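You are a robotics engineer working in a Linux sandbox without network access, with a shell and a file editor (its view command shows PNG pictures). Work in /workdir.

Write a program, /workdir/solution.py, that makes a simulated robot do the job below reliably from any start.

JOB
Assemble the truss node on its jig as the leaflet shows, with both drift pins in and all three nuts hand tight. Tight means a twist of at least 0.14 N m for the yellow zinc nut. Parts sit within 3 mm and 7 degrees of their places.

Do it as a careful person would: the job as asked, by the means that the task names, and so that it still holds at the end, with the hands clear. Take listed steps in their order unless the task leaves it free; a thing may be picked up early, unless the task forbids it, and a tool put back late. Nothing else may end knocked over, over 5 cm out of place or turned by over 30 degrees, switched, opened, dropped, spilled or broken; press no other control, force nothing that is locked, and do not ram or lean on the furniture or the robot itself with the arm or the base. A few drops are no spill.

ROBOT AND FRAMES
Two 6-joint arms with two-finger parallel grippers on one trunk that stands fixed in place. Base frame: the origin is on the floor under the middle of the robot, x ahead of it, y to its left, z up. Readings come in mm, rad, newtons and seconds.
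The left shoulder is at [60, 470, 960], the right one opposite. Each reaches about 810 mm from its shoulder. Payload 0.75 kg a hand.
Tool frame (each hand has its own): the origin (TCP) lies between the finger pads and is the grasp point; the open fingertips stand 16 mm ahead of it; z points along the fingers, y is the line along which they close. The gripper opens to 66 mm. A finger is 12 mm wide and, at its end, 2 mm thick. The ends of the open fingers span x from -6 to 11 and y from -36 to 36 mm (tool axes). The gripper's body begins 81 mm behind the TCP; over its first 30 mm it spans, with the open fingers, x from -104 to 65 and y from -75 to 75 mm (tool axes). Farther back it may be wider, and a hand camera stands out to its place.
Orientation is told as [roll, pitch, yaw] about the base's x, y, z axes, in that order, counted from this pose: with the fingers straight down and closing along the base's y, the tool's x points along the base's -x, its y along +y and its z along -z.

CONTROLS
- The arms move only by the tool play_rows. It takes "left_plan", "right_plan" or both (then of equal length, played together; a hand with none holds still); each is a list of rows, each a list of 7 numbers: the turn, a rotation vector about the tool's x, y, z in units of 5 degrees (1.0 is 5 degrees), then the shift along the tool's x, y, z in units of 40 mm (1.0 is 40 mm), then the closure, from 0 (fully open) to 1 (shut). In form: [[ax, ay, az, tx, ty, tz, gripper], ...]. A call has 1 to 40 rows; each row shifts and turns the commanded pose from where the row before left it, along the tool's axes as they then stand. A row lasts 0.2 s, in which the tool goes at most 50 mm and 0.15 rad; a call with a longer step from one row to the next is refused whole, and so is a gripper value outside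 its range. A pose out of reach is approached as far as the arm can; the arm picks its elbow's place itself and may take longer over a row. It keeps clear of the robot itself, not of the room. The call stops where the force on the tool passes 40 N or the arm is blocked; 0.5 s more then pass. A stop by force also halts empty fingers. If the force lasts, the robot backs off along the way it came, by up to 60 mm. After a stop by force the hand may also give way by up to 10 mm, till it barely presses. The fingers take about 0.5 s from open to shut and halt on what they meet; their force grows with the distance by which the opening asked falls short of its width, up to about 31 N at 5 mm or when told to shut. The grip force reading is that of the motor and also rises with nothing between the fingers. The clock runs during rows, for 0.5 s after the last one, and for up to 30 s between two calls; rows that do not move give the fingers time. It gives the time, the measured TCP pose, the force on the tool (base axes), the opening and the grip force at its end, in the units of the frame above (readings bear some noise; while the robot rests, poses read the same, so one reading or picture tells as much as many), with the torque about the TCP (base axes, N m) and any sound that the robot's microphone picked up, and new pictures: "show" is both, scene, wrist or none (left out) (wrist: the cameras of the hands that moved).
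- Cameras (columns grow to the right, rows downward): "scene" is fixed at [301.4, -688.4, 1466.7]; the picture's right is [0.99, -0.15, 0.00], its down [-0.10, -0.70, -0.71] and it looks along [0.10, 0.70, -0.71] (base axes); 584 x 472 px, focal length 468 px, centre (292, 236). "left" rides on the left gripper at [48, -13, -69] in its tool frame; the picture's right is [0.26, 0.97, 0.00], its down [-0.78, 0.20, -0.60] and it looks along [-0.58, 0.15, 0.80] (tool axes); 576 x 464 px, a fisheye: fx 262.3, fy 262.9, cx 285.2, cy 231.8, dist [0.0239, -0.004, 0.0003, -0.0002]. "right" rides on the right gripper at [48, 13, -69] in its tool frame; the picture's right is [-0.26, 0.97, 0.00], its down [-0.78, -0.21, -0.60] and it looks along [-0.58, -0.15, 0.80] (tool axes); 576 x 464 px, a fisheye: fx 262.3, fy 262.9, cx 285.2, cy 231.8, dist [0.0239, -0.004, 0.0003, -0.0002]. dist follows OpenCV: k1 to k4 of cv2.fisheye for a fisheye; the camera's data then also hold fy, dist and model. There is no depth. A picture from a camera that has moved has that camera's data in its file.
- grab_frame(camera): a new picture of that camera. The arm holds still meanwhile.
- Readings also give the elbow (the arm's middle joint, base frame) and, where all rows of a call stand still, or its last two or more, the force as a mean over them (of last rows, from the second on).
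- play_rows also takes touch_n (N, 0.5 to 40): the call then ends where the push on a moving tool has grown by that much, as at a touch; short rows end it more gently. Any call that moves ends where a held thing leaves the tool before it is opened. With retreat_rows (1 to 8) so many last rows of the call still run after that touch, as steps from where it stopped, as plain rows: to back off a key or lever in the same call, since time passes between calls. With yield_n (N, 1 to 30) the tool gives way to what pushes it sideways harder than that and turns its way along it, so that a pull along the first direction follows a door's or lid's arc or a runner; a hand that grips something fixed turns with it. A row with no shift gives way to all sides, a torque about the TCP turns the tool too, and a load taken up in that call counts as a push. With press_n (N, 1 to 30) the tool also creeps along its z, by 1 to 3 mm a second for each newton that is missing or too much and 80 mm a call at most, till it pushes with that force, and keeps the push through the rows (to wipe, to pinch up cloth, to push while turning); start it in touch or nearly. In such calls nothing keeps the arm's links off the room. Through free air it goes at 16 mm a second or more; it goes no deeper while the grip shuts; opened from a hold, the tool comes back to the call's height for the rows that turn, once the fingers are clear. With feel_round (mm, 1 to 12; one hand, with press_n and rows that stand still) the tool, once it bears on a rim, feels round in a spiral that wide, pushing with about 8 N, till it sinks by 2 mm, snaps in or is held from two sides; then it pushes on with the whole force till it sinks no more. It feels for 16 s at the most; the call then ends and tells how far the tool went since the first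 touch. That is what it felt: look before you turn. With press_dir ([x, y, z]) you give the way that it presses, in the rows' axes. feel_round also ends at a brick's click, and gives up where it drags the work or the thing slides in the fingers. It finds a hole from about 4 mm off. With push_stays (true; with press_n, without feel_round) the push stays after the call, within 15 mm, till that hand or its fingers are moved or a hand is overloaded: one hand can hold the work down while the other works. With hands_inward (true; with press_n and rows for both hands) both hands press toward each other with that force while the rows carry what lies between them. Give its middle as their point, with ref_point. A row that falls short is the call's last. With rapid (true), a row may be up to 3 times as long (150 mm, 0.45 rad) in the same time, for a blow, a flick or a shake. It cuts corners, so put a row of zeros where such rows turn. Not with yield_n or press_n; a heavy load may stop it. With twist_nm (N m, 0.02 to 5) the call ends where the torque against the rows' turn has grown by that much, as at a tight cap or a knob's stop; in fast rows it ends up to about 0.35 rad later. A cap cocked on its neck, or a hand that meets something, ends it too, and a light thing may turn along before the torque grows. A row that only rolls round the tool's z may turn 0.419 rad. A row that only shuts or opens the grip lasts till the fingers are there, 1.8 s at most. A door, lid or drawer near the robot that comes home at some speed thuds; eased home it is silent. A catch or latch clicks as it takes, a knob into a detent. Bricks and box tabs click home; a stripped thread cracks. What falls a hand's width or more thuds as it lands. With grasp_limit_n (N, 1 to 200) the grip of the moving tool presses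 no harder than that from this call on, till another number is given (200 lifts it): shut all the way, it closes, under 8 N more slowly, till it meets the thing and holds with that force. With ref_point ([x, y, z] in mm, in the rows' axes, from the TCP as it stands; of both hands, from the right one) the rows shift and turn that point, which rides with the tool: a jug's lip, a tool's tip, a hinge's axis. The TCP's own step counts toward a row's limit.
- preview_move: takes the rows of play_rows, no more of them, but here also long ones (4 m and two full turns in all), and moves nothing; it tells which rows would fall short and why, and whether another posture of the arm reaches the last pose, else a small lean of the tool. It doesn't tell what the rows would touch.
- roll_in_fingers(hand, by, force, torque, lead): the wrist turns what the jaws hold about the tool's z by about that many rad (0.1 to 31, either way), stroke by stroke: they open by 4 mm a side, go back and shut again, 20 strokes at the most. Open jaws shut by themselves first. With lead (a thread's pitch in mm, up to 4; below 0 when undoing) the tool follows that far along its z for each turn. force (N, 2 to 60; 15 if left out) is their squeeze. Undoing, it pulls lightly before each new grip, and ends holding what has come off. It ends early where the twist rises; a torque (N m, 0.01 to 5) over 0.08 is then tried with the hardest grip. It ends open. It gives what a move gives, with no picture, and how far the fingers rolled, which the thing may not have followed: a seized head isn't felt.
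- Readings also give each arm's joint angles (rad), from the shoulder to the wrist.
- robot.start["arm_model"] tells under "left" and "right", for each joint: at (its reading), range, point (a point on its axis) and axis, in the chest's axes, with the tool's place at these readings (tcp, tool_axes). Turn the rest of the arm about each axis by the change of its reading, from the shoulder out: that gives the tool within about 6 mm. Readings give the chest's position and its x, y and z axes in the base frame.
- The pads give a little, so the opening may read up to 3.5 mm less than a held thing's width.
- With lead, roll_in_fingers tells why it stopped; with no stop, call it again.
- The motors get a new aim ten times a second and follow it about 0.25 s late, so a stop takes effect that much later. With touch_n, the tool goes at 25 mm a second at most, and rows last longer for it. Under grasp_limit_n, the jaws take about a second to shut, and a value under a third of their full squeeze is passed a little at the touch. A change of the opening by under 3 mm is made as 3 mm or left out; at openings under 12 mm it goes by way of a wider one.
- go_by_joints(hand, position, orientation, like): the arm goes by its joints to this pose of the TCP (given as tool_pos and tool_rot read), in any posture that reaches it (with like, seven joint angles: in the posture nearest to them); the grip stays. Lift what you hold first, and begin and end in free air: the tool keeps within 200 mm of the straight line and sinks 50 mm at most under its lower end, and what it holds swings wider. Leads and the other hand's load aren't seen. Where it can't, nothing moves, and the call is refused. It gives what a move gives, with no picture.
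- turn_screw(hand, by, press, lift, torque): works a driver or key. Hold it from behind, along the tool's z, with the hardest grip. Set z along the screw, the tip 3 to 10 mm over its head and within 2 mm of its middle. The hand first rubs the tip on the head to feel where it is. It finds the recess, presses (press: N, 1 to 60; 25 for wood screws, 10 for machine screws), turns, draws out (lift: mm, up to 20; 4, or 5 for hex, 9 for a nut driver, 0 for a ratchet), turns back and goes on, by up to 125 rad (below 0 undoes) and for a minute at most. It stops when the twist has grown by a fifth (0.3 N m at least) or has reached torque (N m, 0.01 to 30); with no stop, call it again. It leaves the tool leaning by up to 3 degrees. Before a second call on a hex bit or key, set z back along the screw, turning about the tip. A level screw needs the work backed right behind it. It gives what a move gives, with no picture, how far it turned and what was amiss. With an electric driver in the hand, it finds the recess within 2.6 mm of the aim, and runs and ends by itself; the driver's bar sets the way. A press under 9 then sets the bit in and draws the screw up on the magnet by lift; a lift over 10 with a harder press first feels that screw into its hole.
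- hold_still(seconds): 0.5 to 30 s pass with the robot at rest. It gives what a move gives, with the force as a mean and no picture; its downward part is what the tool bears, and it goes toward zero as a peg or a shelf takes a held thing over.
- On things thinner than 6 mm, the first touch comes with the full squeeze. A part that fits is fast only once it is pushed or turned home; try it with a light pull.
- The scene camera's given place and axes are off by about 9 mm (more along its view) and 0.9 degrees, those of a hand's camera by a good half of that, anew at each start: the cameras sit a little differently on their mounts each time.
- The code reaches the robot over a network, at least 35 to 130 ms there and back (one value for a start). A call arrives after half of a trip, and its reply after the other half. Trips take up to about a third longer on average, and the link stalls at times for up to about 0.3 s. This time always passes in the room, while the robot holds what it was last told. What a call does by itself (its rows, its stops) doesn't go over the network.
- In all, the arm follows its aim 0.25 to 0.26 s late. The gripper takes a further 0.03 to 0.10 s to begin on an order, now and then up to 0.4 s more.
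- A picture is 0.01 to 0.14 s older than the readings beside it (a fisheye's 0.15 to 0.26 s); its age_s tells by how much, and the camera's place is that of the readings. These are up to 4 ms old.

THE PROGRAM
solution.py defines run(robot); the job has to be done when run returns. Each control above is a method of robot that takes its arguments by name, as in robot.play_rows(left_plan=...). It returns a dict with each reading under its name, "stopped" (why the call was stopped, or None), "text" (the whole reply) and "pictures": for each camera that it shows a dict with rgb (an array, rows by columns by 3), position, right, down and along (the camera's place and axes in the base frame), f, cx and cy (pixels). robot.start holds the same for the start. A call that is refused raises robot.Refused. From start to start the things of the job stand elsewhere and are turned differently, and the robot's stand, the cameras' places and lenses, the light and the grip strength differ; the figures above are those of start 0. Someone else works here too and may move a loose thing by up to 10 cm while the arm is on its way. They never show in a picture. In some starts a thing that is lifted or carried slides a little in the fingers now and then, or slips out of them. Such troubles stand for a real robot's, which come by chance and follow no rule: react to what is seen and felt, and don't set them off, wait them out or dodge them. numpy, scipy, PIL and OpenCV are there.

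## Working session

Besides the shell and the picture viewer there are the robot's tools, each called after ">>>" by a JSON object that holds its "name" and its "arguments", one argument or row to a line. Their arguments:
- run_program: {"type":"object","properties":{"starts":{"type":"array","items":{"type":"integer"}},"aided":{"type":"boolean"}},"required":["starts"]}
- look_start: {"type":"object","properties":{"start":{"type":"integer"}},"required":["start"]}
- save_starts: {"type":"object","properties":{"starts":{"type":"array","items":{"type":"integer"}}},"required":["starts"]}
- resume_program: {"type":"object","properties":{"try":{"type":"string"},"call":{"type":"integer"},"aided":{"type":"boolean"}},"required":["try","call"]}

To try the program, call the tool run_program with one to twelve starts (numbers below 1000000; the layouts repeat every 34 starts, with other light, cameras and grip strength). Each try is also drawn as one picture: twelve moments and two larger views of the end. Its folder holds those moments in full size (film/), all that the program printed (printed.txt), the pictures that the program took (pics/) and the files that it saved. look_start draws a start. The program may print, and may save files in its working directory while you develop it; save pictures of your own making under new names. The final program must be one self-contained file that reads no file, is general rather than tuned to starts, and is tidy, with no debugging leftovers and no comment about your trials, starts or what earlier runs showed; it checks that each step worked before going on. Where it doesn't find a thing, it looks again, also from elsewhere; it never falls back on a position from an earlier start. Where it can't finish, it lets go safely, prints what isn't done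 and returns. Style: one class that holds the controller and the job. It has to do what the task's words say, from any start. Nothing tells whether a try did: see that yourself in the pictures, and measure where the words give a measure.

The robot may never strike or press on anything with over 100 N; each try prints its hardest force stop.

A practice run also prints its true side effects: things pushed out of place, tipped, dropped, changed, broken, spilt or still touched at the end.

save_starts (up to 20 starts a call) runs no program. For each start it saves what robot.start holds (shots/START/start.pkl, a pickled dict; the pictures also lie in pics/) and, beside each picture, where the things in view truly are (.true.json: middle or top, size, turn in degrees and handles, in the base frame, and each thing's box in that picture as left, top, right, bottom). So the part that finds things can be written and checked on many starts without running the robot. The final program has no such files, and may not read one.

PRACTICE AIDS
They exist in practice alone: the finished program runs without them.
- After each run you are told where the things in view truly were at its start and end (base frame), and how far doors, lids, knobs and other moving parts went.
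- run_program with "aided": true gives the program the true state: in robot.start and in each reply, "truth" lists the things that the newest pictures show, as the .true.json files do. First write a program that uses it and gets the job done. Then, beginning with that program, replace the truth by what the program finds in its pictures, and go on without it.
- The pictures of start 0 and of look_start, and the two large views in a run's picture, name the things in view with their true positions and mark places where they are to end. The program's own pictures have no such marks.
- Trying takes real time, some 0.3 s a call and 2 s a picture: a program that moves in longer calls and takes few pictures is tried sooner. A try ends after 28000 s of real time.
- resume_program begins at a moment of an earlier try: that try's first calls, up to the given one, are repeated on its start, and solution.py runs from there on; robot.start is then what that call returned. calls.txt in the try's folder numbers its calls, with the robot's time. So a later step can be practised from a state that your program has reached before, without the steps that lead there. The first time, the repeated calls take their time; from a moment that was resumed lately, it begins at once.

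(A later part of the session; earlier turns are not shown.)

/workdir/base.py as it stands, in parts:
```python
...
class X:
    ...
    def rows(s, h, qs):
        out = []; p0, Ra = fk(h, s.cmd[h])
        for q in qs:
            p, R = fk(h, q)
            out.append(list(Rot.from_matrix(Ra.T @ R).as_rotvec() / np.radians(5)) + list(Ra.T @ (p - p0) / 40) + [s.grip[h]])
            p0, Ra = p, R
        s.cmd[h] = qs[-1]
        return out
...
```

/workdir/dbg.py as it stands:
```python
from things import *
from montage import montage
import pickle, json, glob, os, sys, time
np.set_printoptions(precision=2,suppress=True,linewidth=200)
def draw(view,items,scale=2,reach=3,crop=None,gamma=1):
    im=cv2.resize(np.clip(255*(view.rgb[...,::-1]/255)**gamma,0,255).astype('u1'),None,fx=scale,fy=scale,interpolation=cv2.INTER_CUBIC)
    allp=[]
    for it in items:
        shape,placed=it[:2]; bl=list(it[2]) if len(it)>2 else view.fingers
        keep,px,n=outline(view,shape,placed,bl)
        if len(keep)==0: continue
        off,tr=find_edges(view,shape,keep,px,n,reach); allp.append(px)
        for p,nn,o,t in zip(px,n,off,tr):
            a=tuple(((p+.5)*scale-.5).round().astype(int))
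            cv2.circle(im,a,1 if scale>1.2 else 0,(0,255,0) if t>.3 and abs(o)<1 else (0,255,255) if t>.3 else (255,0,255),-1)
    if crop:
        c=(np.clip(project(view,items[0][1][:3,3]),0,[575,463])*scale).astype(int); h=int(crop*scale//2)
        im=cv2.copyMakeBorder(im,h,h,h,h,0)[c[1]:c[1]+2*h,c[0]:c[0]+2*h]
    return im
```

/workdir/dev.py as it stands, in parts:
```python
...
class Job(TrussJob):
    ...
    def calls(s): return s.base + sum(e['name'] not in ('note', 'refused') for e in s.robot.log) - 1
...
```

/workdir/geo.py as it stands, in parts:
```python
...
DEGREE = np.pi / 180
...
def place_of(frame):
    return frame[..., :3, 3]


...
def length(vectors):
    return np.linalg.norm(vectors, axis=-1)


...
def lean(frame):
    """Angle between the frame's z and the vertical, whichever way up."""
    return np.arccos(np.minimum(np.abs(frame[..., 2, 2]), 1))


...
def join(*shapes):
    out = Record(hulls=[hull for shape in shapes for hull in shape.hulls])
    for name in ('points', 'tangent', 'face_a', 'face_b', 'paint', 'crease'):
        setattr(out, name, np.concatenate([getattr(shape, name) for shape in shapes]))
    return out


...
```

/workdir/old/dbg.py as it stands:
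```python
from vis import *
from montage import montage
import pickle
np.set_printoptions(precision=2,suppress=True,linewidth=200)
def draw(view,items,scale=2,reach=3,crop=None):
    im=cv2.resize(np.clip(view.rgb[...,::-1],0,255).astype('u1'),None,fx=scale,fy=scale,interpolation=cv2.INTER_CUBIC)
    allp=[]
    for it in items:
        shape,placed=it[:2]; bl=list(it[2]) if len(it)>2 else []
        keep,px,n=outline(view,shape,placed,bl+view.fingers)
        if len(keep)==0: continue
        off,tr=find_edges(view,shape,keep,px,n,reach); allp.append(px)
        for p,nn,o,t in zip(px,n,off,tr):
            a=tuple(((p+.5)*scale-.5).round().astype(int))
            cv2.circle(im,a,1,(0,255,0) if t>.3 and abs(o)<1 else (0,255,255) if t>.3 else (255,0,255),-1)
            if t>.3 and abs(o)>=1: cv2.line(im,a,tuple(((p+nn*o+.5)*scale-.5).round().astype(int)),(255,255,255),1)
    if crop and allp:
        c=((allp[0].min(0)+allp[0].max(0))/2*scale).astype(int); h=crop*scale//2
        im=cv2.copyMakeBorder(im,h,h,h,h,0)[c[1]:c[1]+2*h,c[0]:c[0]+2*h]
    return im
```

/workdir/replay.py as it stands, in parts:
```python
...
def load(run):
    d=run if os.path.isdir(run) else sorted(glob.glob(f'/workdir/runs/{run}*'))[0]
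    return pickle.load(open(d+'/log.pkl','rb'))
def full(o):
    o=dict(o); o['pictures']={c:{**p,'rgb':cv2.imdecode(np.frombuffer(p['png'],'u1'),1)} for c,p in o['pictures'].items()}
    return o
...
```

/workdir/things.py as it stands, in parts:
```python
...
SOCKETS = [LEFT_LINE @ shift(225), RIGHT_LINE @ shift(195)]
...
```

View /workdir/runs/052_start315/film.png

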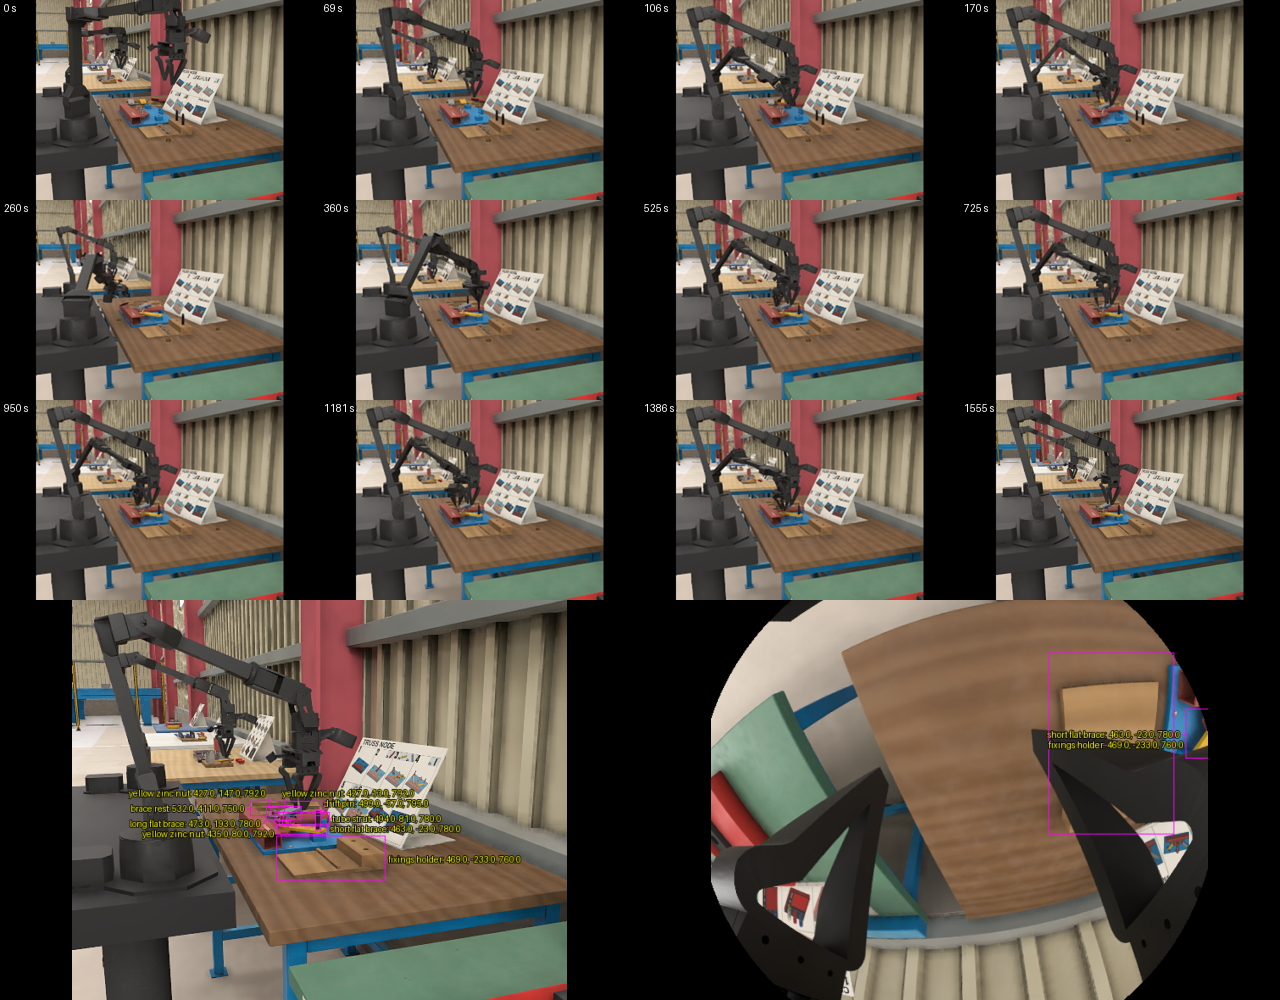

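```bash
cd /workdir && cat > tmp/t1.py <<'EOF'
from replay import *
for run in sys.argv[1:]:
    log=load(run); i=-1; rows=[]
    for e in log:
        if e['name']!='note': i+=1
        if e['name']=='play_rows' and ('proof_twist' in e['stack'] or 'twist_nm' in e['k']):
            h='left' if 'left_plan' in e['k'] else 'right'; o=e['o']
            R=Rotation.from_euler('xyz',o[h+'_tool_rot']).as_matrix()@np.diag([-1,1,-1])
            rows.append('%s%.2f/w%.1f/q%.2f%s'%('P' if 'proof_twist' in e['stack'] else 's',-R[:,2]@o[h+'_ft_torque'],o[h+'_width'],o[h+'_joint angles'][-1],'!' if o['stopped'] else ''))
        if e.get('what')=='proof': print(run,e['twist'],' '.join(rows[-9:])); rows=[]
EOF
python tmp/t1.py 052_start308 052_start310 052_start307 052_start309; grep -c . runs/052_start308/calls.txt; python - <<'EOF'
import pickle,glob,collections,re
c=collections.Counter()
for f in glob.glob('/workdir/runs/05[0-2]_start*/log.pkl'):
    import sys; sys.path.insert(0,'/workdir')
    for e in pickle.load(open(f,'rb')):
        t=(e.get('o') or {}).get('text','')
        for m in re.findall(r'(?:sound|heard)[^\n]*',t): c[re.sub(r'[\d.]+','N',m)[:80]]+=1
print(c)
EOF
```

```text
052_start308 0.28 s-0.01/w18.2/q-1.36 s-0.01/w18.2/q-1.37 s0.01/w18.2/q-1.36 s0.32/w19.0/q-1.32 P0.23/w19.2/q-1.33 P0.31/w19.5/q-1.36 P0.26/w19.9/q-1.40 P0.24/w20.2/q-1.43 P0.02/w20.2/q-1.43
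052_start308 0.42 s0.05/w18.1/q-2.02 s0.03/w18.2/q-0.14 s0.13/w18.2/q-2.01 s-0.18/w18.1/q2.09! P0.28/w18.1/q2.07 P0.36/w18.2/q2.03 P0.37/w18.3/q1.98 P0.48/w18.5/q1.94 P0.16/w18.5/q1.95
052_start308 0.21 s0.00/w18.2/q0.96 s0.00/w18.2/q1.24 s0.23/w18.3/q0.94 s0.26/w19.9/q1.21 P0.20/w20.0/q1.23 P0.18/w20.3/q1.28 P0.21/w20.4/q1.32 P0.14/w20.5/q1.37 P0.04/w20.5/q1.37
052_start310 0.36 s0.02/w18.2/q-2.02 s-0.04/w18.2/q-2.02 s0.05/w18.2/q-0.10 s-0.13/w18.5/q-1.60! P0.31/w18.5/q-1.62 P0.39/w18.5/q-1.66 P0.33/w18.9/q-1.72 P0.29/w19.2/q-1.77 P0.07/w19.2/q-1.77
052_start310 0.3 s0.02/w18.2/q-2.01 s0.05/w18.2/q-2.01 s0.05/w18.2/q-0.08 s-0.04/w18.5/q-1.40! P0.29/w18.5/q-1.42 P0.30/w18.5/q-1.46 P0.30/w18.9/q-1.51 P0.28/w19.2/q-1.57 P0.08/w19.2/q-1.57
052_start310 0.25 s-0.07/w19.2/q-1.07 s-0.03/w19.6/q-1.02 s-0.08/w19.2/q-1.08 s0.02/w18.5/q1.02! P0.27/w18.5/q1.00 P0.22/w18.9/q0.94 P0.20/w19.2/q0.89 P0.23/w19.6/q0.84 P0.11/w19.6/q0.84
052_start307 0.36 s-0.08/w18.2/q-1.24 s-0.10/w18.2/q-1.24 s-0.07/w18.2/q-0.80 s-0.05/w18.2/q-1.18! P0.21/w18.2/q-1.20 P0.33/w18.2/q-1.23 P0.36/w18.5/q-1.27 P0.35/w18.9/q-1.31 P0.06/w18.9/q-1.31
052_start307 0.39 s0.06/w18.2/q-1.97 s0.04/w18.2/q-1.97 s0.03/w18.2/q-0.05 s-0.18/w18.2/q-1.57! P0.26/w18.2/q-1.58 P0.38/w18.2/q-1.63 P0.39/w18.5/q-1.67 P0.37/w18.9/q-1.72 P0.16/w18.5/q-1.72
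052_start307 0.29 s-0.06/w18.2/q0.90 s-0.02/w18.2/q1.18 s0.27/w18.2/q0.87 s0.33/w19.9/q1.14 P0.25/w19.9/q1.16 P0.32/w20.3/q1.20 P0.19/w20.6/q1.25 P0.16/w20.6/q1.29 P0.07/w20.6/q1.29
052_start309 0.45 s-0.02/w18.2/q-1.99 s0.04/w18.2/q-1.98 s0.05/w18.2/q-0.07 s-0.14/w18.2/q-1.90! P0.32/w18.2/q-1.91 P0.37/w18.2/q-1.96 P0.42/w18.2/q-2.00 P0.48/w18.4/q-2.05 P0.24/w18.4/q-2.04
052_start309 0.48 s0.07/w18.2/q-1.98 s0.05/w18.2/q-1.98 s0.10/w18.2/q-0.07 s-0.15/w18.2/q-1.24! P0.32/w18.2/q-1.25 P0.32/w18.4/q-1.30 P0.45/w18.4/q-1.33 P0.52/w18.6/q-1.38 P0.22/w18.6/q-1.37
052_start309 0.38 s0.02/w18.2/q-2.43 s-0.00/w18.2/q-2.43 s0.03/w18.2/q-0.51 s-0.10/w18.2/q-2.39! P0.25/w18.2/q-2.41 P0.31/w18.2/q-2.46 P0.35/w18.4/q-2.50 P0.41/w18.4/q-2.54 P0.12/w18.4/q-2.53
713
Counter({'heard: thud': 1})
```

```bash
cd /workdir && cat > tmp/t2.py <<'EOF'
from replay import *
log=load(sys.argv[1]); calls=[e for e in log if e['name']!='note']
idx=[i for i,e in enumerate(calls) if e['name']=='grab_frame'][-2:]
cv2.imwrite('tmp/o.png',np.hstack([list(full(calls[i]['o'])['pictures'].values())[0]['rgb'][...,::-1] for i in idx])); print(idx,len(calls))
EOF
python tmp/t2.py 052_start315; python show.py 052_start315 0 700 -q | grep "inspect drift" | cut -c1-170
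```

```text
[580, 686] 691
   inspect drift pin v122 share 0.92 n 61 change [ 0.4   0.91 -0.21] at [ 549.16 -195.52  793.9 ] onjig [ 191.13 -271.6    53.96] yaw 90.1 lean 0.1
   inspect drift pin v142 share 0.96 n 99 change [0.6  0.74 0.08] at [360.91 208.23 798.48] onjig [  0.6  130.75  58.38] yaw -44.6 lean 89.2
   inspect drift pin v162 share 0.98 n 63 change [0.21 0.31 0.09] at [519.54 236.13 794.69] onjig [159.32 159.41  54.59] yaw 44.9 lean 0.2
   inspect drift pin v167 share 0.86 n 59 change [-0.11 -0.72  0.19] at [ 548.94 -276.97  793.88] onjig [ 190.88 -353.77   54.08] yaw 25.5 lean 0.2
   inspect drift pin v188 share 0.97 n 65 change [2.13 1.76 3.02] at [499.29 -58.85 797.41] onjig [ 140.01 -136.11   57.52] yaw -39.7 lean 0.3
   inspect drift pin v188 share 0.97 n 65 change [2.18 1.81 3.02] at [499.29 -58.85 797.41] onjig [ 140.01 -136.11   57.52] yaw -39.7 lean 0.3
   inspect drift pin v191 share 0.96 n 64 change [-0.05  0.02 -0.09] at [499.25 -58.81 797.31] onjig [ 139.96 -136.1    57.42] yaw -36.5 lean 0.2
   inspect drift pin v213 share 0.92 n 60 change [0.49 0.2  0.81] at [497.73 -60.33 795.2 ] onjig [ 138.39 -137.68   55.31] yaw -44.9 lean 1.7
```

View /workdir/tmp/o.png

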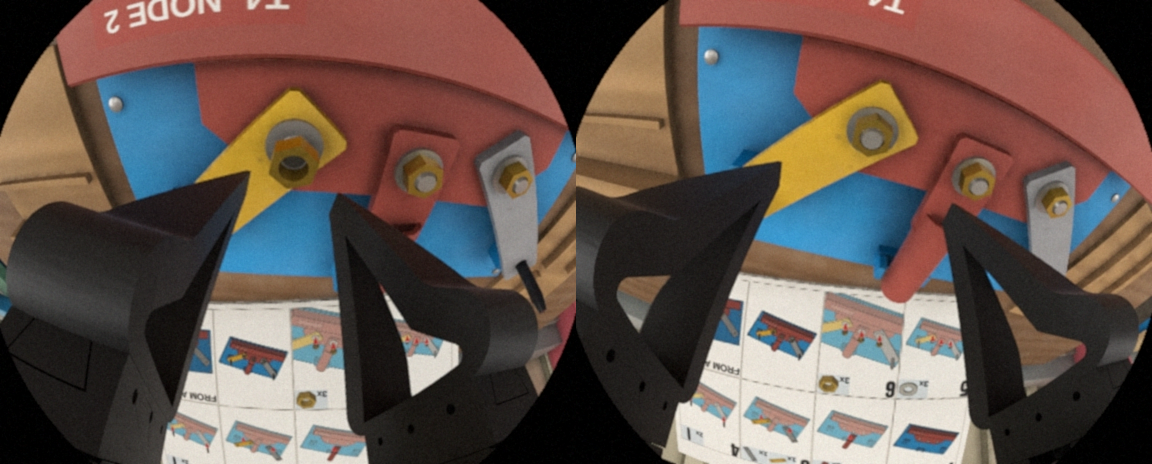

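```bash
cd /workdir && cp job.py old/job_v11.py && cp things.py old/things_v11.py
```

```text
(no output)
```

>>> {"name": "run_program", "arguments": {
  "starts": [319,320,321,322,323,325,326,327,328,329,330,331]
}}

```text
start 319: the program ran to its end; ended at 1488 s after 647 calls; force stops 0; side effects: none; picture: runs/053_start319/film.png
truly, at the start (base frame, mm): long flat brace middle [328.0, 421.0, 765.0], turned -100.0 degrees; short flat brace middle [412.0, 406.0, 765.0], turned -100.0 degrees; tube strut middle [596.0, 442.0, 759.0], turned 55.0 degrees; drift pin middle [559.0, -185.0, 792.0], turned -91.0 degrees; drift pin middle [557.0, -265.0, 792.0], turned -91.0 degrees; large washer middle [475.0, -165.0, 759.0], turned -91.0 degrees; large washer middle [473.0, -223.0, 759.0], turned -91.0 degrees; large washer middle [472.0, -281.0, 759.0], turned -91.0 degrees; yellow zinc nut middle [606.0, -396.0, 745.0], turned -108.0 degrees; yellow zinc nut middle [347.0, -380.0, 745.0], turned 151.0 degrees; yellow zinc nut middle [291.0, -269.0, 745.0], turned -148.0 degrees; fixings holder middle [476.0, -223.0, 760.0], turned -91.0 degrees; brace rest middle [412.0, 406.0, 750.0], turned -100.0 degrees
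truly, at the end (base frame, mm): long flat brace middle [473.0, 193.0, 780.0], turned 45.0 degrees; short flat brace middle [463.0, -23.0, 780.0], turned -45.0 degrees; tube strut middle [496.0, 79.0, 780.0], turned -90.0 degrees; drift pin middle [519.0, 239.0, 795.0], turned -133.0 degrees; drift pin middle [499.0, -58.0, 795.0], turned -56.0 degrees; large washer middle [436.0, 80.0, 785.0], turned -97.0 degrees; large washer middle [427.0, 147.0, 785.0], turned -83.0 degrees; large washer middle [428.0, 13.0, 785.0], turned -114.0 degrees; yellow zinc nut middle [427.0, 13.0, 792.0], turned -45.0 degrees; yellow zinc nut middle [427.0, 147.0, 792.0], turned -134.0 degrees; yellow zinc nut middle [435.0, 80.0, 792.0], turned 169.0 degrees; brace rest middle [412.0, 406.0, 750.0], turned -100.0 degrees; fixings holder middle [476.0, -223.0, 760.0], turned -91.0 degrees
twist 0.48
twist 0.41
twist 0.4
The truss node is assembled.

start 320: the program ran to its end; ended at 1604 s after 704 calls; force stops 1, the hardest at 40 N; side effects: none; picture: runs/053_start320/film.png
truly, at the start (base frame, mm): long flat brace middle [402.0, 428.0, 765.0], turned -83.0 degrees; short flat brace middle [486.0, 439.0, 765.0], turned -83.0 degrees; tube strut middle [614.0, 482.0, 764.0], turned -105.0 degrees; drift pin middle [616.0, -214.0, 792.0], turned -80.0 degrees; drift pin middle [629.0, -293.0, 792.0], turned -80.0 degrees; large washer middle [529.0, -211.0, 759.0], turned -80.0 degrees; large washer middle [539.0, -268.0, 759.0], turned -80.0 degrees; large washer middle [549.0, -325.0, 759.0], turned -80.0 degrees; yellow zinc nut middle [497.0, -38.0, 757.0], turned 7.0 degrees; yellow zinc nut middle [326.0, -120.0, 745.0], turned -83.0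 degrees; yellow zinc nut middle [339.0, -44.0, 745.0], turned -10.0 degrees; brace rest middle [486.0, 439.0, 750.0], turned -83.0 degrees
truly, at the end (base frame, mm): long flat brace middle [523.0, 193.0, 780.0], turned 45.0 degrees; short flat brace middle [513.0, -22.0, 780.0], turned -45.0 degrees; tube strut middle [546.0, 81.0, 780.0], turned -90.0 degrees; drift pin middle [569.0, 239.0, 794.0], turned -149.0 degrees; drift pin middle [549.0, -57.0, 795.0], turned -53.0 degrees; large washer middle [486.0, 81.0, 785.0], turned -115.0 degrees; large washer middle [478.0, 147.0, 785.0], turned 156.0 degrees; large washer middle [478.0, 13.0, 785.0], turned -115.0 degrees; yellow zinc nut middle [485.0, 80.0, 792.0], turned 9.0 degrees; yellow zinc nut middle [477.0, 13.0, 792.0], turned -39.0 degrees; yellow zinc nut middle [477.0, 147.0, 792.0], turned -7.0 degrees; brace rest middle [486.0, 439.0, 750.0], turned -83.0 degrees; fixings holder middle [541.0, -268.0, 760.0], turned -80.0 degrees
twist 0.47
twist 0.5
twist 0.37
The truss node is assembled.

start 321: the program ran to its end; ended at 1776 s after 835 calls; force stops 1, the hardest at 40 N; side effects: none; picture: runs/053_start321/film.png
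truly, at the start (base frame, mm): long flat brace middle [471.0, 292.0, 765.0], turned -80.0 degrees; short flat brace middle [555.0, 307.0, 765.0], turned -80.0 degrees; tube strut middle [708.0, 439.0, 757.0], turned 28.0 degrees; drift pin middle [595.0, -355.0, 792.0], turned -90.0 degrees; drift pin middle [595.0, -435.0, 792.0], turned -90.0 degrees; large washer middle [510.0, -337.0, 759.0], turned -90.0 degrees; large washer middle [510.0, -395.0, 759.0], turned -90.0 degrees; large washer middle [510.0, -453.0, 759.0], turned -90.0 degrees; yellow zinc nut middle [553.0, -148.0, 757.0], turned 145.0 degrees; yellow zinc nut middle [532.0, -536.0, 745.0], turned -14.0 degrees; yellow zinc nut middle [332.0, -269.0, 745.0], turned 105.0 degrees; brace rest middle [555.0, 307.0, 750.0], turned -80.0 degrees; fixings holder middle [513.0, -395.0, 760.0], turned -90.0 degrees
truly, at the end (base frame, mm): long flat brace middle [523.0, 43.0, 780.0], turned -135.0 degrees; short flat brace middle [513.0, -173.0, 780.0], turned 136.0 degrees; tube strut middle [546.0, -69.0, 780.0], turned 90.0 degrees; drift pin middle [569.0, 89.0, 795.0], turned 50.0 degrees; drift pin middle [548.0, -208.0, 795.0], turned -91.0 degrees; large washer middle [486.0, -69.0, 785.0], turned -115.0 degrees; large washer middle [478.0, -3.0, 785.0], turned -112.0 degrees; large washer middle [478.0, -137.0, 785.0], turned -129.0 degrees; yellow zinc nut middle [485.0, -70.0, 792.0], turned 150.0 degrees; yellow zinc nut middle [477.0, -3.0, 792.0], turned -154.0 degrees; fixings holder middle [512.0, -395.0, 760.0], turned -90.0 degrees; brace rest middle [555.0, 307.0, 750.0], turned -80.0 degrees
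the right arm was stopped in row 9 (right hand): the held thing left the tool; the commanded pose is now the measured one
twist 0.3
twist 0.3
twist 0.38
The truss node is assembled.

start 322: the program ran to its end; ended at 1569 s after 694 calls; force stops 0; side effects: none; picture: runs/053_start322/film.png
truly, at the start (base frame, mm): long flat brace middle [334.0, 379.0, 765.0], turned -77.0 degrees; short flat brace middle [417.0, 398.0, 765.0], turned -77.0 degrees; tube strut middle [578.0, 374.0, 757.0], turned -23.0 degrees; drift pin middle [586.0, -196.0, 792.0], turned -96.0 degrees; drift pin middle [578.0, -275.0, 792.0], turned -96.0 degrees; large washer middle [504.0, -169.0, 759.0], turned -96.0 degrees; large washer middle [498.0, -226.0, 759.0], turned -96.0 degrees; large washer middle [491.0, -284.0, 759.0], turned -96.0 degrees; yellow zinc nut middle [619.0, 130.0, 745.0], turned -170.0 degrees; yellow zinc nut middle [545.0, 8.0, 757.0], turned 169.0 degrees; yellow zinc nut middle [330.0, -248.0, 745.0], turned 113.0 degrees; fixings holder middle [500.0, -227.0, 760.0], turned -96.0 degrees; brace rest middle [417.0, 398.0, 750.0], turned -77.0 degrees
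truly, at the end (base frame, mm): long flat brace middle [473.0, 193.0, 780.0], turned 45.0 degrees; short flat brace middle [463.0, -23.0, 780.0], turned -45.0 degrees; tube strut middle [496.0, 79.0, 780.0], turned -90.0 degrees; drift pin middle [519.0, 239.0, 794.0], turned -165.0 degrees; drift pin middle [499.0, -58.0, 795.0], turned -62.0 degrees; large washer middle [435.0, 81.0, 785.0], turned -95.0 degrees; large washer middle [428.0, 147.0, 785.0], turned -54.0 degrees; large washer middle [427.0, 12.0, 785.0], turned -115.0 degrees; yellow zinc nut middle [427.0, 13.0, 792.0], turned 116.0 degrees; yellow zinc nut middle [435.0, 80.0, 792.0], turned -170.0 degrees; yellow zinc nut middle [427.0, 147.0, 792.0], turned -166.0 degrees; brace rest middle [417.0, 398.0, 750.0], turned -77.0 degrees; fixings holder middle [500.0, -227.0, 760.0], turned -96.0 degrees
the nut isn't where it was
twist 0.46
twist 0.45
no grip was found on the nut
no grip was found on the nut
no grip was found on the nut
dragged nut
twist 0.36
The truss node is assembled.

start 323: the program ran to its end; ended at 1513 s after 715 calls; force stops 0; side effects: none; picture: runs/053_start323/film.png
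truly, at the start (base frame, mm): long flat brace middle [351.0, 312.0, 765.0], turned -80.0 degrees; short flat brace middle [435.0, 326.0, 765.0], turned -80.0 degrees; tube strut middle [688.0, 411.0, 757.0], turned 173.0 degrees; drift pin middle [615.0, -324.0, 792.0], turned -109.0 degrees; drift pin middle [589.0, -399.0, 792.0], turned -109.0 degrees; large washer middle [540.0, -279.0, 759.0], turned -109.0 degrees; large washer middle [522.0, -334.0, 759.0], turned -109.0 degrees; large washer middle [503.0, -389.0, 759.0], turned -109.0 degrees; yellow zinc nut middle [607.0, -76.0, 745.0], turned -142.0 degrees; yellow zinc nut middle [300.0, -385.0, 745.0], turned 64.0 degrees; yellow zinc nut middle [353.0, -253.0, 745.0], turned 55.0 degrees; brace rest middle [435.0, 326.0, 750.0], turned -80.0 degrees; fixings holder middle [524.0, -335.0, 760.0], turned -109.0 degrees; truss node leaflet middle [752.0, 83.0, 873.0], turned -85.0 degrees
truly, at the end (base frame, mm): long flat brace middle [474.0, 94.0, 780.0], turned 45.0 degrees; short flat brace middle [463.0, -122.0, 780.0], turned 135.0 degrees; tube strut middle [496.0, -19.0, 780.0], turned -90.0 degrees; drift pin middle [521.0, 141.0, 795.0], turned -10.0 degrees; drift pin middle [499.0, -158.0, 795.0], turned -72.0 degrees; large washer middle [435.0, -19.0, 785.0], turned -112.0 degrees; large washer middle [428.0, 47.0, 785.0], turned -100.0 degrees; large washer middle [428.0, -87.0, 785.0], turned -102.0 degrees; yellow zinc nut middle [427.0, -87.0, 792.0], turned -143.0 degrees; yellow zinc nut middle [427.0, 47.0, 792.0], turned 53.0 degrees; yellow zinc nut middle [435.0, -20.0, 792.0], turned 68.0 degrees; brace rest middle [435.0, 326.0, 750.0], turned -80.0 degrees; fixings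 holder middle [524.0, -335.0, 760.0], turned -109.0 degrees
twist 0.47
the fingers missed the nut
twist 0.48
twist 0.41
The truss node is assembled.

start 325: the program ran to its end; ended at 1527 s after 685 calls; force stops 0; side effects: none; picture: runs/053_start325/film.png
truly, at the start (base frame, mm): long flat brace middle [338.0, 449.0, 765.0], turned -102.0 degrees; short flat brace middle [421.0, 431.0, 765.0], turned -102.0 degrees; tube strut middle [678.0, 392.0, 757.0], turned -136.0 degrees; drift pin middle [534.0, -231.0, 792.0], turned -95.0 degrees; drift pin middle [527.0, -311.0, 792.0], turned -95.0 degrees; large washer middle [450.0, -206.0, 759.0], turned -95.0 degrees; large washer middle [446.0, -264.0, 759.0], turned -95.0 degrees; large washer middle [441.0, -321.0, 759.0], turned -95.0 degrees; yellow zinc nut middle [402.0, -114.0, 757.0], turned 150.0 degrees; yellow zinc nut middle [405.0, -200.0, 755.0], turned -14.0 degrees; yellow zinc nut middle [488.0, -99.0, 757.0], turned 169.0 degrees; fixings holder middle [448.0, -264.0, 760.0], turned -95.0 degrees; brace rest middle [421.0, 431.0, 750.0], turned -102.0 degrees
truly, at the end (base frame, mm): long flat brace middle [473.0, 192.0, 780.0], turned -135.0 degrees; short flat brace middle [463.0, -22.0, 780.0], turned 135.0 degrees; tube strut middle [496.0, 79.0, 780.0], turned -90.0 degrees; drift pin middle [519.0, 238.0, 795.0], turned -146.0 degrees; drift pin middle [499.0, -57.0, 795.0], turned -80.0 degrees; large washer middle [435.0, 81.0, 785.0], turned -116.0 degrees; large washer middle [427.0, 146.0, 785.0], turned -53.0 degrees; large washer middle [428.0, 13.0, 785.0], turned -100.0 degrees; yellow zinc nut middle [427.0, 147.0, 792.0], turned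 -95.0 degrees; yellow zinc nut middle [427.0, 13.0, 792.0], turned 45.0 degrees; yellow zinc nut middle [435.0, 80.0, 792.0], turned 167.0 degrees; brace rest middle [422.0, 431.0, 750.0], turned -102.0 degrees; fixings holder middle [448.0, -264.0, 760.0], turned -95.0 degrees
twist 0.45
twist 0.46
twist 0.49
The truss node is assembled.

start 326: the program ran to its end; ended at 1531 s after 718 calls; force stops 0; side effects: none; picture: runs/053_start326/film.png
truly, at the start (base frame, mm): long flat brace middle [327.0, 325.0, 765.0], turned -92.0 degrees; short flat brace middle [411.0, 322.0, 765.0], turned -92.0 degrees; tube strut middle [743.0, 314.0, 757.0], turned 106.0 degrees; drift pin middle [569.0, -337.0, 792.0], turned -97.0 degrees; drift pin middle [560.0, -416.0, 792.0], turned -97.0 degrees; large washer middle [487.0, -309.0, 759.0], turned -97.0 degrees; large washer middle [480.0, -367.0, 759.0], turned -97.0 degrees; large washer middle [474.0, -424.0, 759.0], turned -97.0 degrees; yellow zinc nut middle [618.0, -179.0, 745.0], turned 59.0 degrees; yellow zinc nut middle [496.0, -229.0, 745.0], turned 179.0 degrees; yellow zinc nut middle [370.0, -408.0, 755.0], turned 47.0 degrees; fixings holder middle [483.0, -367.0, 760.0], turned -97.0 degrees; brace rest middle [411.0, 322.0, 750.0], turned -92.0 degrees
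truly, at the end (base frame, mm): long flat brace middle [473.0, 94.0, 780.0], turned 45.0 degrees; short flat brace middle [463.0, -122.0, 780.0], turned 135.0 degrees; tube strut middle [496.0, -19.0, 780.0], turned -90.0 degrees; drift pin middle [519.0, 139.0, 795.0], turned 17.0 degrees; drift pin middle [499.0, -157.0, 795.0], turned -71.0 degrees; large washer middle [436.0, -20.0, 785.0], turned -113.0 degrees; large washer middle [428.0, -87.0, 785.0], turned -23.0 degrees; large washer middle [427.0, 48.0, 785.0], turned 110.0 degrees; yellow zinc nut middle [427.0, 47.0, 792.0], turned 86.0 degrees; yellow zinc nut middle [435.0, -20.0, 792.0], turned 149.0 degrees; yellow zinc nut middle [427.0, -87.0, 792.0], turned 95.0 degrees; brace rest middle [411.0, 322.0, 750.0], turned -92.0 degrees; fixings holder middle [483.0, -367.0, 760.0], turned -97.0 degrees
the right arm was stopped in row 18 (right hand): the held thing left the tool; the commanded pose is now the measured one
twist 0.48
twist 0.03
twist 0.06
twist 0.43
twist 0.45
The truss node is assembled.

start 327: the program ran to its end; ended at 1365 s after 612 calls; force stops 0; side effects: none; picture: runs/053_start327/film.png
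truly, at the start (base frame, mm): long flat brace middle [415.0, 357.0, 765.0], turned -81.0 degrees; short flat brace middle [499.0, 370.0, 765.0], turned -81.0 degrees; tube strut middle [666.0, 468.0, 759.0], turned 120.0 degrees; drift pin middle [579.0, -213.0, 792.0], turned -80.0 degrees; drift pin middle [593.0, -292.0, 792.0], turned -80.0 degrees; large washer middle [492.0, -211.0, 759.0], turned -80.0 degrees; large washer middle [503.0, -268.0, 759.0], turned -80.0 degrees; large washer middle [513.0, -325.0, 759.0], turned -80.0 degrees; yellow zinc nut middle [394.0, -402.0, 745.0], turned -106.0 degrees; yellow zinc nut middle [288.0, -108.0, 745.0], turned 50.0 degrees; yellow zinc nut middle [443.0, -271.0, 755.0], turned 62.0 degrees; fixings holder middle [505.0, -268.0, 760.0], turned -80.0 degrees
truly, at the end (base frame, mm): long flat brace middle [473.0, 143.0, 780.0], turned 45.0 degrees; short flat brace middle [462.0, -72.0, 780.0], turned -45.0 degrees; tube strut middle [496.0, 29.0, 780.0], turned -90.0 degrees; drift pin middle [519.0, 189.0, 795.0], turned -125.0 degrees; drift pin middle [498.0, -108.0, 795.0], turned -45.0 degrees; large washer middle [435.0, 31.0, 785.0], turned -116.0 degrees; large washer middle [427.0, 97.0, 785.0], turned -97.0 degrees; large washer middle [427.0, -36.0, 785.0], turned -116.0 degrees; yellow zinc nut middle [427.0, -37.0, 792.0], turned -109.0 degrees; yellow zinc nut middle [435.0, 30.0, 792.0], turned 109.0 degrees; yellow zinc nut middle [427.0, 97.0, 792.0], turned 166.0 degrees; brace rest middle [499.0, 370.0, 750.0], turned -81.0 degrees; fixings holder middle [505.0, -268.0, 760.0], turned -80.0 degrees
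twist 0.47
twist 0.44
twist 0.05
twist 0.57
The truss node is assembled.

start 328: the program ran to its end; ended at 1809 s after 800 calls; force stops 0; side effects: none; picture: runs/053_start328/film.png
truly, at the start (base frame, mm): long flat brace middle [534.0, 371.0, 765.0], turned -88.0 degrees; short flat brace middle [619.0, 373.0, 765.0], turned -88.0 degrees; tube strut middle [713.0, 459.0, 765.0], turned -24.0 degrees; drift pin middle [573.0, -268.0, 792.0], turned -74.0 degrees; drift pin middle [596.0, -345.0, 792.0], turned -74.0 degrees; large washer middle [486.0, -275.0, 759.0], turned -74.0 degrees; large washer middle [503.0, -331.0, 759.0], turned -74.0 degrees; large washer middle [519.0, -386.0, 759.0], turned -74.0 degrees; yellow zinc nut middle [575.0, -144.0, 757.0], turned 166.0 degrees; yellow zinc nut middle [726.0, -386.0, 745.0], turned 150.0 degrees; yellow zinc nut middle [346.0, -159.0, 745.0], turned -148.0 degrees
truly, at the end (base frame, mm): long flat brace middle [524.0, 143.0, 780.0], turned -135.0 degrees; short flat brace middle [513.0, -73.0, 780.0], turned -45.0 degrees; tube strut middle [546.0, 29.0, 780.0], turned -90.0 degrees; drift pin middle [571.0, 189.0, 795.0], turned -56.0 degrees; drift pin middle [548.0, -108.0, 794.0], turned -64.0 degrees; large washer middle [486.0, 30.0, 785.0], turned -71.0 degrees; large washer middle [478.0, 97.0, 785.0], turned -115.0 degrees; large washer middle [478.0, -37.0, 785.0], turned 159.0 degrees; yellow zinc nut middle [477.0, -37.0, 792.0], turned -136.0 degrees; yellow zinc nut middle [477.0, 97.0, 792.0], turned -94.0 degrees; yellow zinc nut middle [485.0, 30.0, 792.0], turned 144.0 degrees; fixings holder middle [505.0, -330.0, 760.0], turned -74.0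 degrees; brace rest middle [619.0, 373.0, 750.0], turned -88.0 degrees
the right arm was stopped in row 16 (right hand): the held thing left the tool; the commanded pose is now the measured one
the middle washer didn't go on
twist 0.35
twist 0.44
dragged nut
twist 0.21
The truss node is assembled.

start 329: the program ran to its end; ended at 1366 s after 598 calls; force stops 0; side effects: none; picture: runs/053_start329/film.png
truly, at the start (base frame, mm): long flat brace middle [324.0, 335.0, 765.0], turned -73.0 degrees; short flat brace middle [405.0, 360.0, 765.0], turned -73.0 degrees; tube strut middle [548.0, 324.0, 765.0], turned -51.0 degrees; drift pin middle [557.0, -258.0, 792.0], turned -83.0 degrees; drift pin middle [567.0, -337.0, 792.0], turned -83.0 degrees; large washer middle [470.0, -251.0, 759.0], turned -83.0 degrees; large washer middle [477.0, -308.0, 759.0], turned -83.0 degrees; large washer middle [485.0, -366.0, 759.0], turned -83.0 degrees; yellow zinc nut middle [578.0, -125.0, 745.0], turned -104.0 degrees; yellow zinc nut middle [328.0, -355.0, 745.0], turned -33.0 degrees; yellow zinc nut middle [300.0, -273.0, 745.0], turned 29.0 degrees; fixings holder middle [480.0, -308.0, 760.0], turned -83.0 degrees; brace rest middle [405.0, 360.0, 750.0], turned -73.0 degrees
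truly, at the end (base frame, mm): long flat brace middle [423.0, 144.0, 780.0], turned 45.0 degrees; short flat brace middle [414.0, -73.0, 780.0], turned -45.0 degrees; tube strut middle [446.0, 29.0, 780.0], turned -89.0 degrees; drift pin middle [469.0, 189.0, 794.0], turned 47.0 degrees; drift pin middle [448.0, -108.0, 795.0], turned -49.0 degrees; large washer middle [385.0, 31.0, 785.0], turned -100.0 degrees; large washer middle [377.0, 97.0, 785.0], turned 66.0 degrees; large washer middle [378.0, -37.0, 785.0], turned -88.0 degrees; yellow zinc nut middle [385.0, 30.0, 792.0], turned -100.0 degrees; yellow zinc nut middle [377.0, -37.0, 792.0], turned -4.0 degrees; yellow zinc nut middle [377.0, 97.0, 792.0], turned -5.0 degrees; brace rest middle [405.0, 360.0, 750.0], turned -73.0 degrees; fixings holder middle [480.0, -308.0, 760.0], turned -83.0 degrees
the left arm was stopped in row 8 (left hand): the held thing left the tool; the commanded pose is now the measured one
twist 0.4
twist 0.45
twist 0.44
The truss node is assembled.

start 330: the program ran to its end; ended at 1316 s after 596 calls; force stops 0; side effects: none; picture: runs/053_start330/film.png
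truly, at the start (base frame, mm): long flat brace middle [341.0, 346.0, 765.0], turned -77.0 degrees; short flat brace middle [424.0, 365.0, 765.0], turned -77.0 degrees; tube strut middle [566.0, 409.0, 757.0], turned 15.0 degrees; drift pin middle [633.0, -283.0, 792.0], turned -108.0 degrees; drift pin middle [608.0, -359.0, 792.0], turned -108.0 degrees; large washer middle [557.0, -240.0, 759.0], turned -108.0 degrees; large washer middle [540.0, -295.0, 759.0], turned -108.0 degrees; large washer middle [522.0, -350.0, 759.0], turned -108.0 degrees; yellow zinc nut middle [281.0, -226.0, 745.0], turned 96.0 degrees; yellow zinc nut middle [566.0, -141.0, 757.0], turned -125.0 degrees; yellow zinc nut middle [282.0, -116.0, 745.0], turned 31.0 degrees; fixings holder middle [542.0, -296.0, 760.0], turned -108.0 degrees; brace rest middle [424.0, 365.0, 750.0], turned -77.0 degrees
truly, at the end (base frame, mm): long flat brace middle [473.0, 142.0, 780.0], turned 45.0 degrees; short flat brace middle [463.0, -73.0, 780.0], turned -45.0 degrees; tube strut middle [496.0, 29.0, 780.0], turned -90.0 degrees; drift pin middle [519.0, 189.0, 794.0], turned 176.0 degrees; drift pin middle [499.0, -108.0, 795.0], turned -79.0 degrees; large washer middle [436.0, 30.0, 785.0], turned -96.0 degrees; large washer middle [428.0, 98.0, 785.0], turned -99.0 degrees; large washer middle [428.0, -37.0, 785.0], turned -114.0 degrees; yellow zinc nut middle [427.0, -37.0, 792.0], turned 175.0 degrees; yellow zinc nut middle [427.0, 97.0, 792.0], turned -133.0 degrees; yellow zinc nut middle [435.0, 30.0, 792.0], turned -11.0 degrees; brace rest middle [424.0, 365.0, 750.0], turned -77.0 degrees; fixings holder middle [542.0, -296.0, 760.0], turned -108.0 degrees
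twist 0.47
twist 0.03
twist 0.4
the nut isn't where it was
twist 0.06
twist 0.44
The truss node is assembled.

start 331: the program ran to its end; ended at 1729 s after 726 calls; force stops 0; side effects: none; picture: runs/053_start331/film.png
truly, at the start (base frame, mm): long flat brace middle [488.0, 333.0, 765.0], turned -76.0 degrees; short flat brace middle [570.0, 353.0, 765.0], turned -76.0 degrees; tube strut middle [709.0, 392.0, 761.0], turned 67.0 degrees; drift pin middle [676.0, -298.0, 792.0], turned -118.0 degrees; drift pin middle [638.0, -369.0, 792.0], turned -118.0 degrees; large washer middle [609.0, -242.0, 759.0], turned -118.0 degrees; large washer middle [582.0, -293.0, 759.0], turned -118.0 degrees; large washer middle [555.0, -345.0, 759.0], turned -118.0 degrees; yellow zinc nut middle [462.0, -288.0, 755.0], turned 164.0 degrees; yellow zinc nut middle [562.0, 35.0, 757.0], turned -117.0 degrees; yellow zinc nut middle [339.0, -219.0, 745.0], turned -75.0 degrees; fixings holder middle [584.0, -295.0, 760.0], turned -118.0 degrees; brace rest middle [570.0, 353.0, 750.0], turned -76.0 degrees
truly, at the end (base frame, mm): long flat brace middle [524.0, 143.0, 780.0], turned -135.0 degrees; short flat brace middle [513.0, -72.0, 780.0], turned 134.0 degrees; tube strut middle [545.0, 29.0, 780.0], turned -90.0 degrees; drift pin middle [570.0, 189.0, 795.0], turned -166.0 degrees; drift pin middle [548.0, -108.0, 795.0], turned -93.0 degrees; large washer middle [486.0, 31.0, 785.0], turned -115.0 degrees; large washer middle [478.0, 96.0, 785.0], turned -113.0 degrees; large washer middle [478.0, -37.0, 785.0], turned -111.0 degrees; yellow zinc nut middle [477.0, -37.0, 792.0], turned -164.0 degrees; yellow zinc nut middle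 [485.0, 30.0, 792.0], turned -52.0 degrees; yellow zinc nut middle [477.0, 97.0, 792.0], turned -55.0 degrees; brace rest middle [570.0, 353.0, 750.0], turned -76.0 degrees; fixings holder middle [584.0, -295.0, 760.0], turned -118.0 degrees
twist 0.41
twist 0.47
twist 0.4
The truss node is assembled.
```

```bash
cd /workdir; python show.py 053_start323 0 720 -q | grep "^==\|inspect drift\|inspect long\|held drift" | cut -c1-175 | head -32; python show.py 053_start321 780 840 -q | cut -c1-175 | tail -5; python tmp/t2.py 053_start321
```

```text
== tube strut call 0 index 0
== tube strut call 53 index 53
== long brace call 84 index 84
   inspect long brace v89 share 1.00 n 181 change [ 0.27  0.38 -0.73] at [350.61 313.6  764.99] onjig [ -8.66 332.56  24.98] yaw 99.5 lean 0.0
   inspect long brace v111 share 0.97 n 160 change [0.85 0.   0.32] at [473.4   94.52 780.3 ] onjig [114.   113.12  40.32] yaw 45.0 lean 0.8
== short brace call 111 index 111
== short brace call 129 index 129
== left drift pin call 160 index 160
   inspect drift pin v163 share 1.00 n 57 change [-0.44  3.91 -0.87] at [ 614.54 -318.33  792.57] onjig [ 254.38 -300.02   52.69] yaw -55.9 lean 0.1
   held drift pin v169 share 0.84 n 81 change [ 2.3   0.6  -0.68] [ 1.52 -2.31 -0.76] w 12.2
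   held drift pin v172 share 0.90 n 87 change [ 0.36  0.01 -0.26] [-0.13 -0.42 -0.01] w 12.2
   held drift pin v174 share 0.89 n 87 change [ 0.16  0.04 -0.19] [-0.04 -0.06 -0.01] w 12.2
   held drift pin v183 share 0.84 n 70 change [-0.06  0.07  0.03] [0.25 0.47 0.3 ] w 12.2
   inspect drift pin v189 share 0.80 n 43 change [0.17 0.02 0.37] at [518.43 140.49 794.84] onjig [159.28 159.12  54.87] yaw 44.9 lean 0.5
== right drift pin call 189 index 189
   inspect drift pin v192 share 0.87 n 59 change [ 1.57 -1.81 -5.42] at [ 589.67 -398.4   794.48] onjig [ 229.45 -379.91   54.61] yaw -104.5 lean 0.0
   held drift pin v202 share 0.74 n 71 change [0.86 0.38 0.67] [-0.33 -1.81 -0.82] w 11.9
   held drift pin v205 share 0.54 n 51 change [ 0.08  0.05 -0.09] [-0.18 -0.04 -0.51] w 11.9
   held drift pin v207 share 0.45 n 41 change [-0.06  0.    0.17] [-0.05  0.36 -0.13] w 11.9
   held drift pin v212 share 0.54 n 43 change [-0.03 -0.01  0.06] [ 0.03  0.03 -0.01] w 11.9
   inspect drift pin v218 share 0.83 n 57 change [2.09 1.7  4.79] at [ 499.74 -154.88  799.21] onjig [ 139.98 -136.19   59.29] yaw -42.9 lean 0.3
   inspect drift pin v218 share 0.83 n 57 change [2.09 1.7  4.79] at [ 499.74 -154.88  799.21] onjig [ 139.98 -136.19   59.29] yaw -42.9 lean 0.3
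== right drift pin call 218 index 218
   inspect drift pin v221 share 0.93 n 64 change [-0.51 -0.51  0.56] at [ 499.23 -155.38  799.77] onjig [ 139.47 -136.7    59.85] yaw -40.8 lean 0.3
   held drift pin v227 share 0.61 n 57 change [1.1  0.34 3.05] [-0.53  3.74 -0.66] w 11.9
   held drift pin v230 share 0.78 n 74 change [-0.22 -0.05  0.24] [-0.06  0.48  0.05] w 11.9
   held drift pin v232 share 0.61 n 58 change [-0.04 -0.    0.04] [-0.02  0.02 -0.15] w 11.9
   held drift pin v243 share 0.53 n 42 change [-0.17 -0.02  0.15] [0.1  0.2  0.02] w 11.9
   inspect drift pin v249 share 0.84 n 56 change [1.48 0.07 2.91] at [ 499.18 -156.47  797.34] onjig [ 139.36 -137.82   57.41] yaw -46.3 lean 0.0
   inspect drift pin v249 share 0.84 n 56 change [1.48 0.07 2.91] at [ 499.18 -156.47  797.34] onjig [ 139.36 -137.82   57.41] yaw -46.3 lean 0.0
== right drift pin call 249 index 249
   inspect drift pin v252 share 0.94 n 62 change [-0.05 -0.03  0.22] at [ 499.13 -156.49  797.56] onjig [ 139.31 -137.85   57.63] yaw -48.4 lean 0.1
   jig v816 share 0.64 n 160 change [ 0.18 -0.06  0.14] [ 0.02 -0.   -0.03]
821 play_rows swing/follow/follow/play 40 t 1753.5 right [474.5, -136.0, 806.7] w 18.4 F [-0.5, -1.3, -1.4] stopped in row 4 (right hand): the torque grew by the amount asked;
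   proof {'twist': np.float64(0.38), 'width': 19.4}
   jig v831 share 0.71 n 245 change [-0.1 -0.2 -0.2] [ 0.06  0.01 -0.07]
   inspect nut v831 share 0.31 n 17 change [ 0.06  0.08 -1.03] at [ 476.63 -133.75  791.07] onjig [ 67.24 -67.09  50.97] yaw 143.5 lean 0.1
[816, 831] 836
```

View /workdir/tmp/o.png

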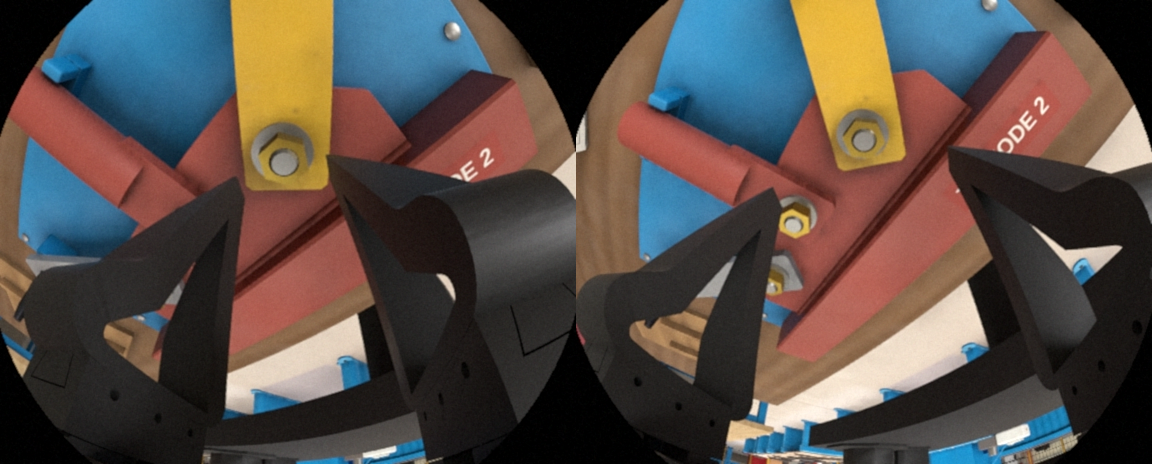

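```bash
cd /workdir && python views.py 053_start323 218 221 249 252 -s=2.2 -crop=170 -c=4; cat > tmp/t3.py <<'EOF'
from replay import *
import collections
for d in sorted(glob.glob('runs/05[0-3]_start*')):
    log=load(d); out=[]; label=None
    for e in log:
        if e.get('what')=='checkpoint': label=e['label']
        if e.get('confirm') and e['kind']=='drift pin':
            g=e['onjig']; s=min(SOCKETS,key=lambda s:length(place_of(s)-place_of(g))); off=place_of(g)-place_of(s)-(0,0,54.5)
            if length(off)>1.6: out.append('%s v%d %s l%.1f s%.2f'%(label[0],e['view'],off.round(1).tolist(),lean(g)/DEGREE,e['share']))
    if out: print(d[5:],' | '.join(out))
EOF
python tmp/t3.py
```

```text
050_start284 l v190 [1.2, -0.7, 3.5] l0.3 s0.97
050_start288 r v220 [1.4, 1.4, 3.4] l0.0 s0.98 | r v243 [2.1, 1.1, 3.3] l0.1 s0.98
050_start294 r v222 [1.5, 0.9, 3.6] l0.2 s0.89
051_start297 r v244 [1.7, 0.8, 3.0] l0.1 s0.97
051_start299 r v216 [1.8, 1.0, 2.9] l0.1 s0.94 | r v241 [1.5, 1.7, 2.9] l0.4 s0.98
051_start305 l v157 [1.9, 3.6, -0.4] l0.1 s0.80 | l v186 [1.6, -0.7, 3.3] l0.0 s0.98
051_start306 r v309 [1.3, 0.6, 3.1] l0.1 s0.91
051_start324 r v183 [2.8, 1.4, 3.2] l0.0 s0.97
052_start315 r v188 [2.1, 1.8, 3.0] l0.3 s0.97
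053_start320 r v219 [2.2, 1.2, 3.5] l0.1 s0.97
053_start323 r v218 [2.1, 1.7, 4.8] l0.3 s0.83 | r v249 [1.5, 0.1, 2.9] l0.0 s0.84 | r v272 [1.1, 0.2, 3.0] l0.1 s0.90
053_start325 r v185 [2.1, 0.7, 3.4] l0.1 s0.88 | r v208 [0.5, 0.7, 2.9] l0.3 s0.89 | r v231 [1.5, 1.2, 3.2] l0.2 s0.88
053_start326 r v215 [2.4, 0.8, 2.8] l0.1 s1.00
```

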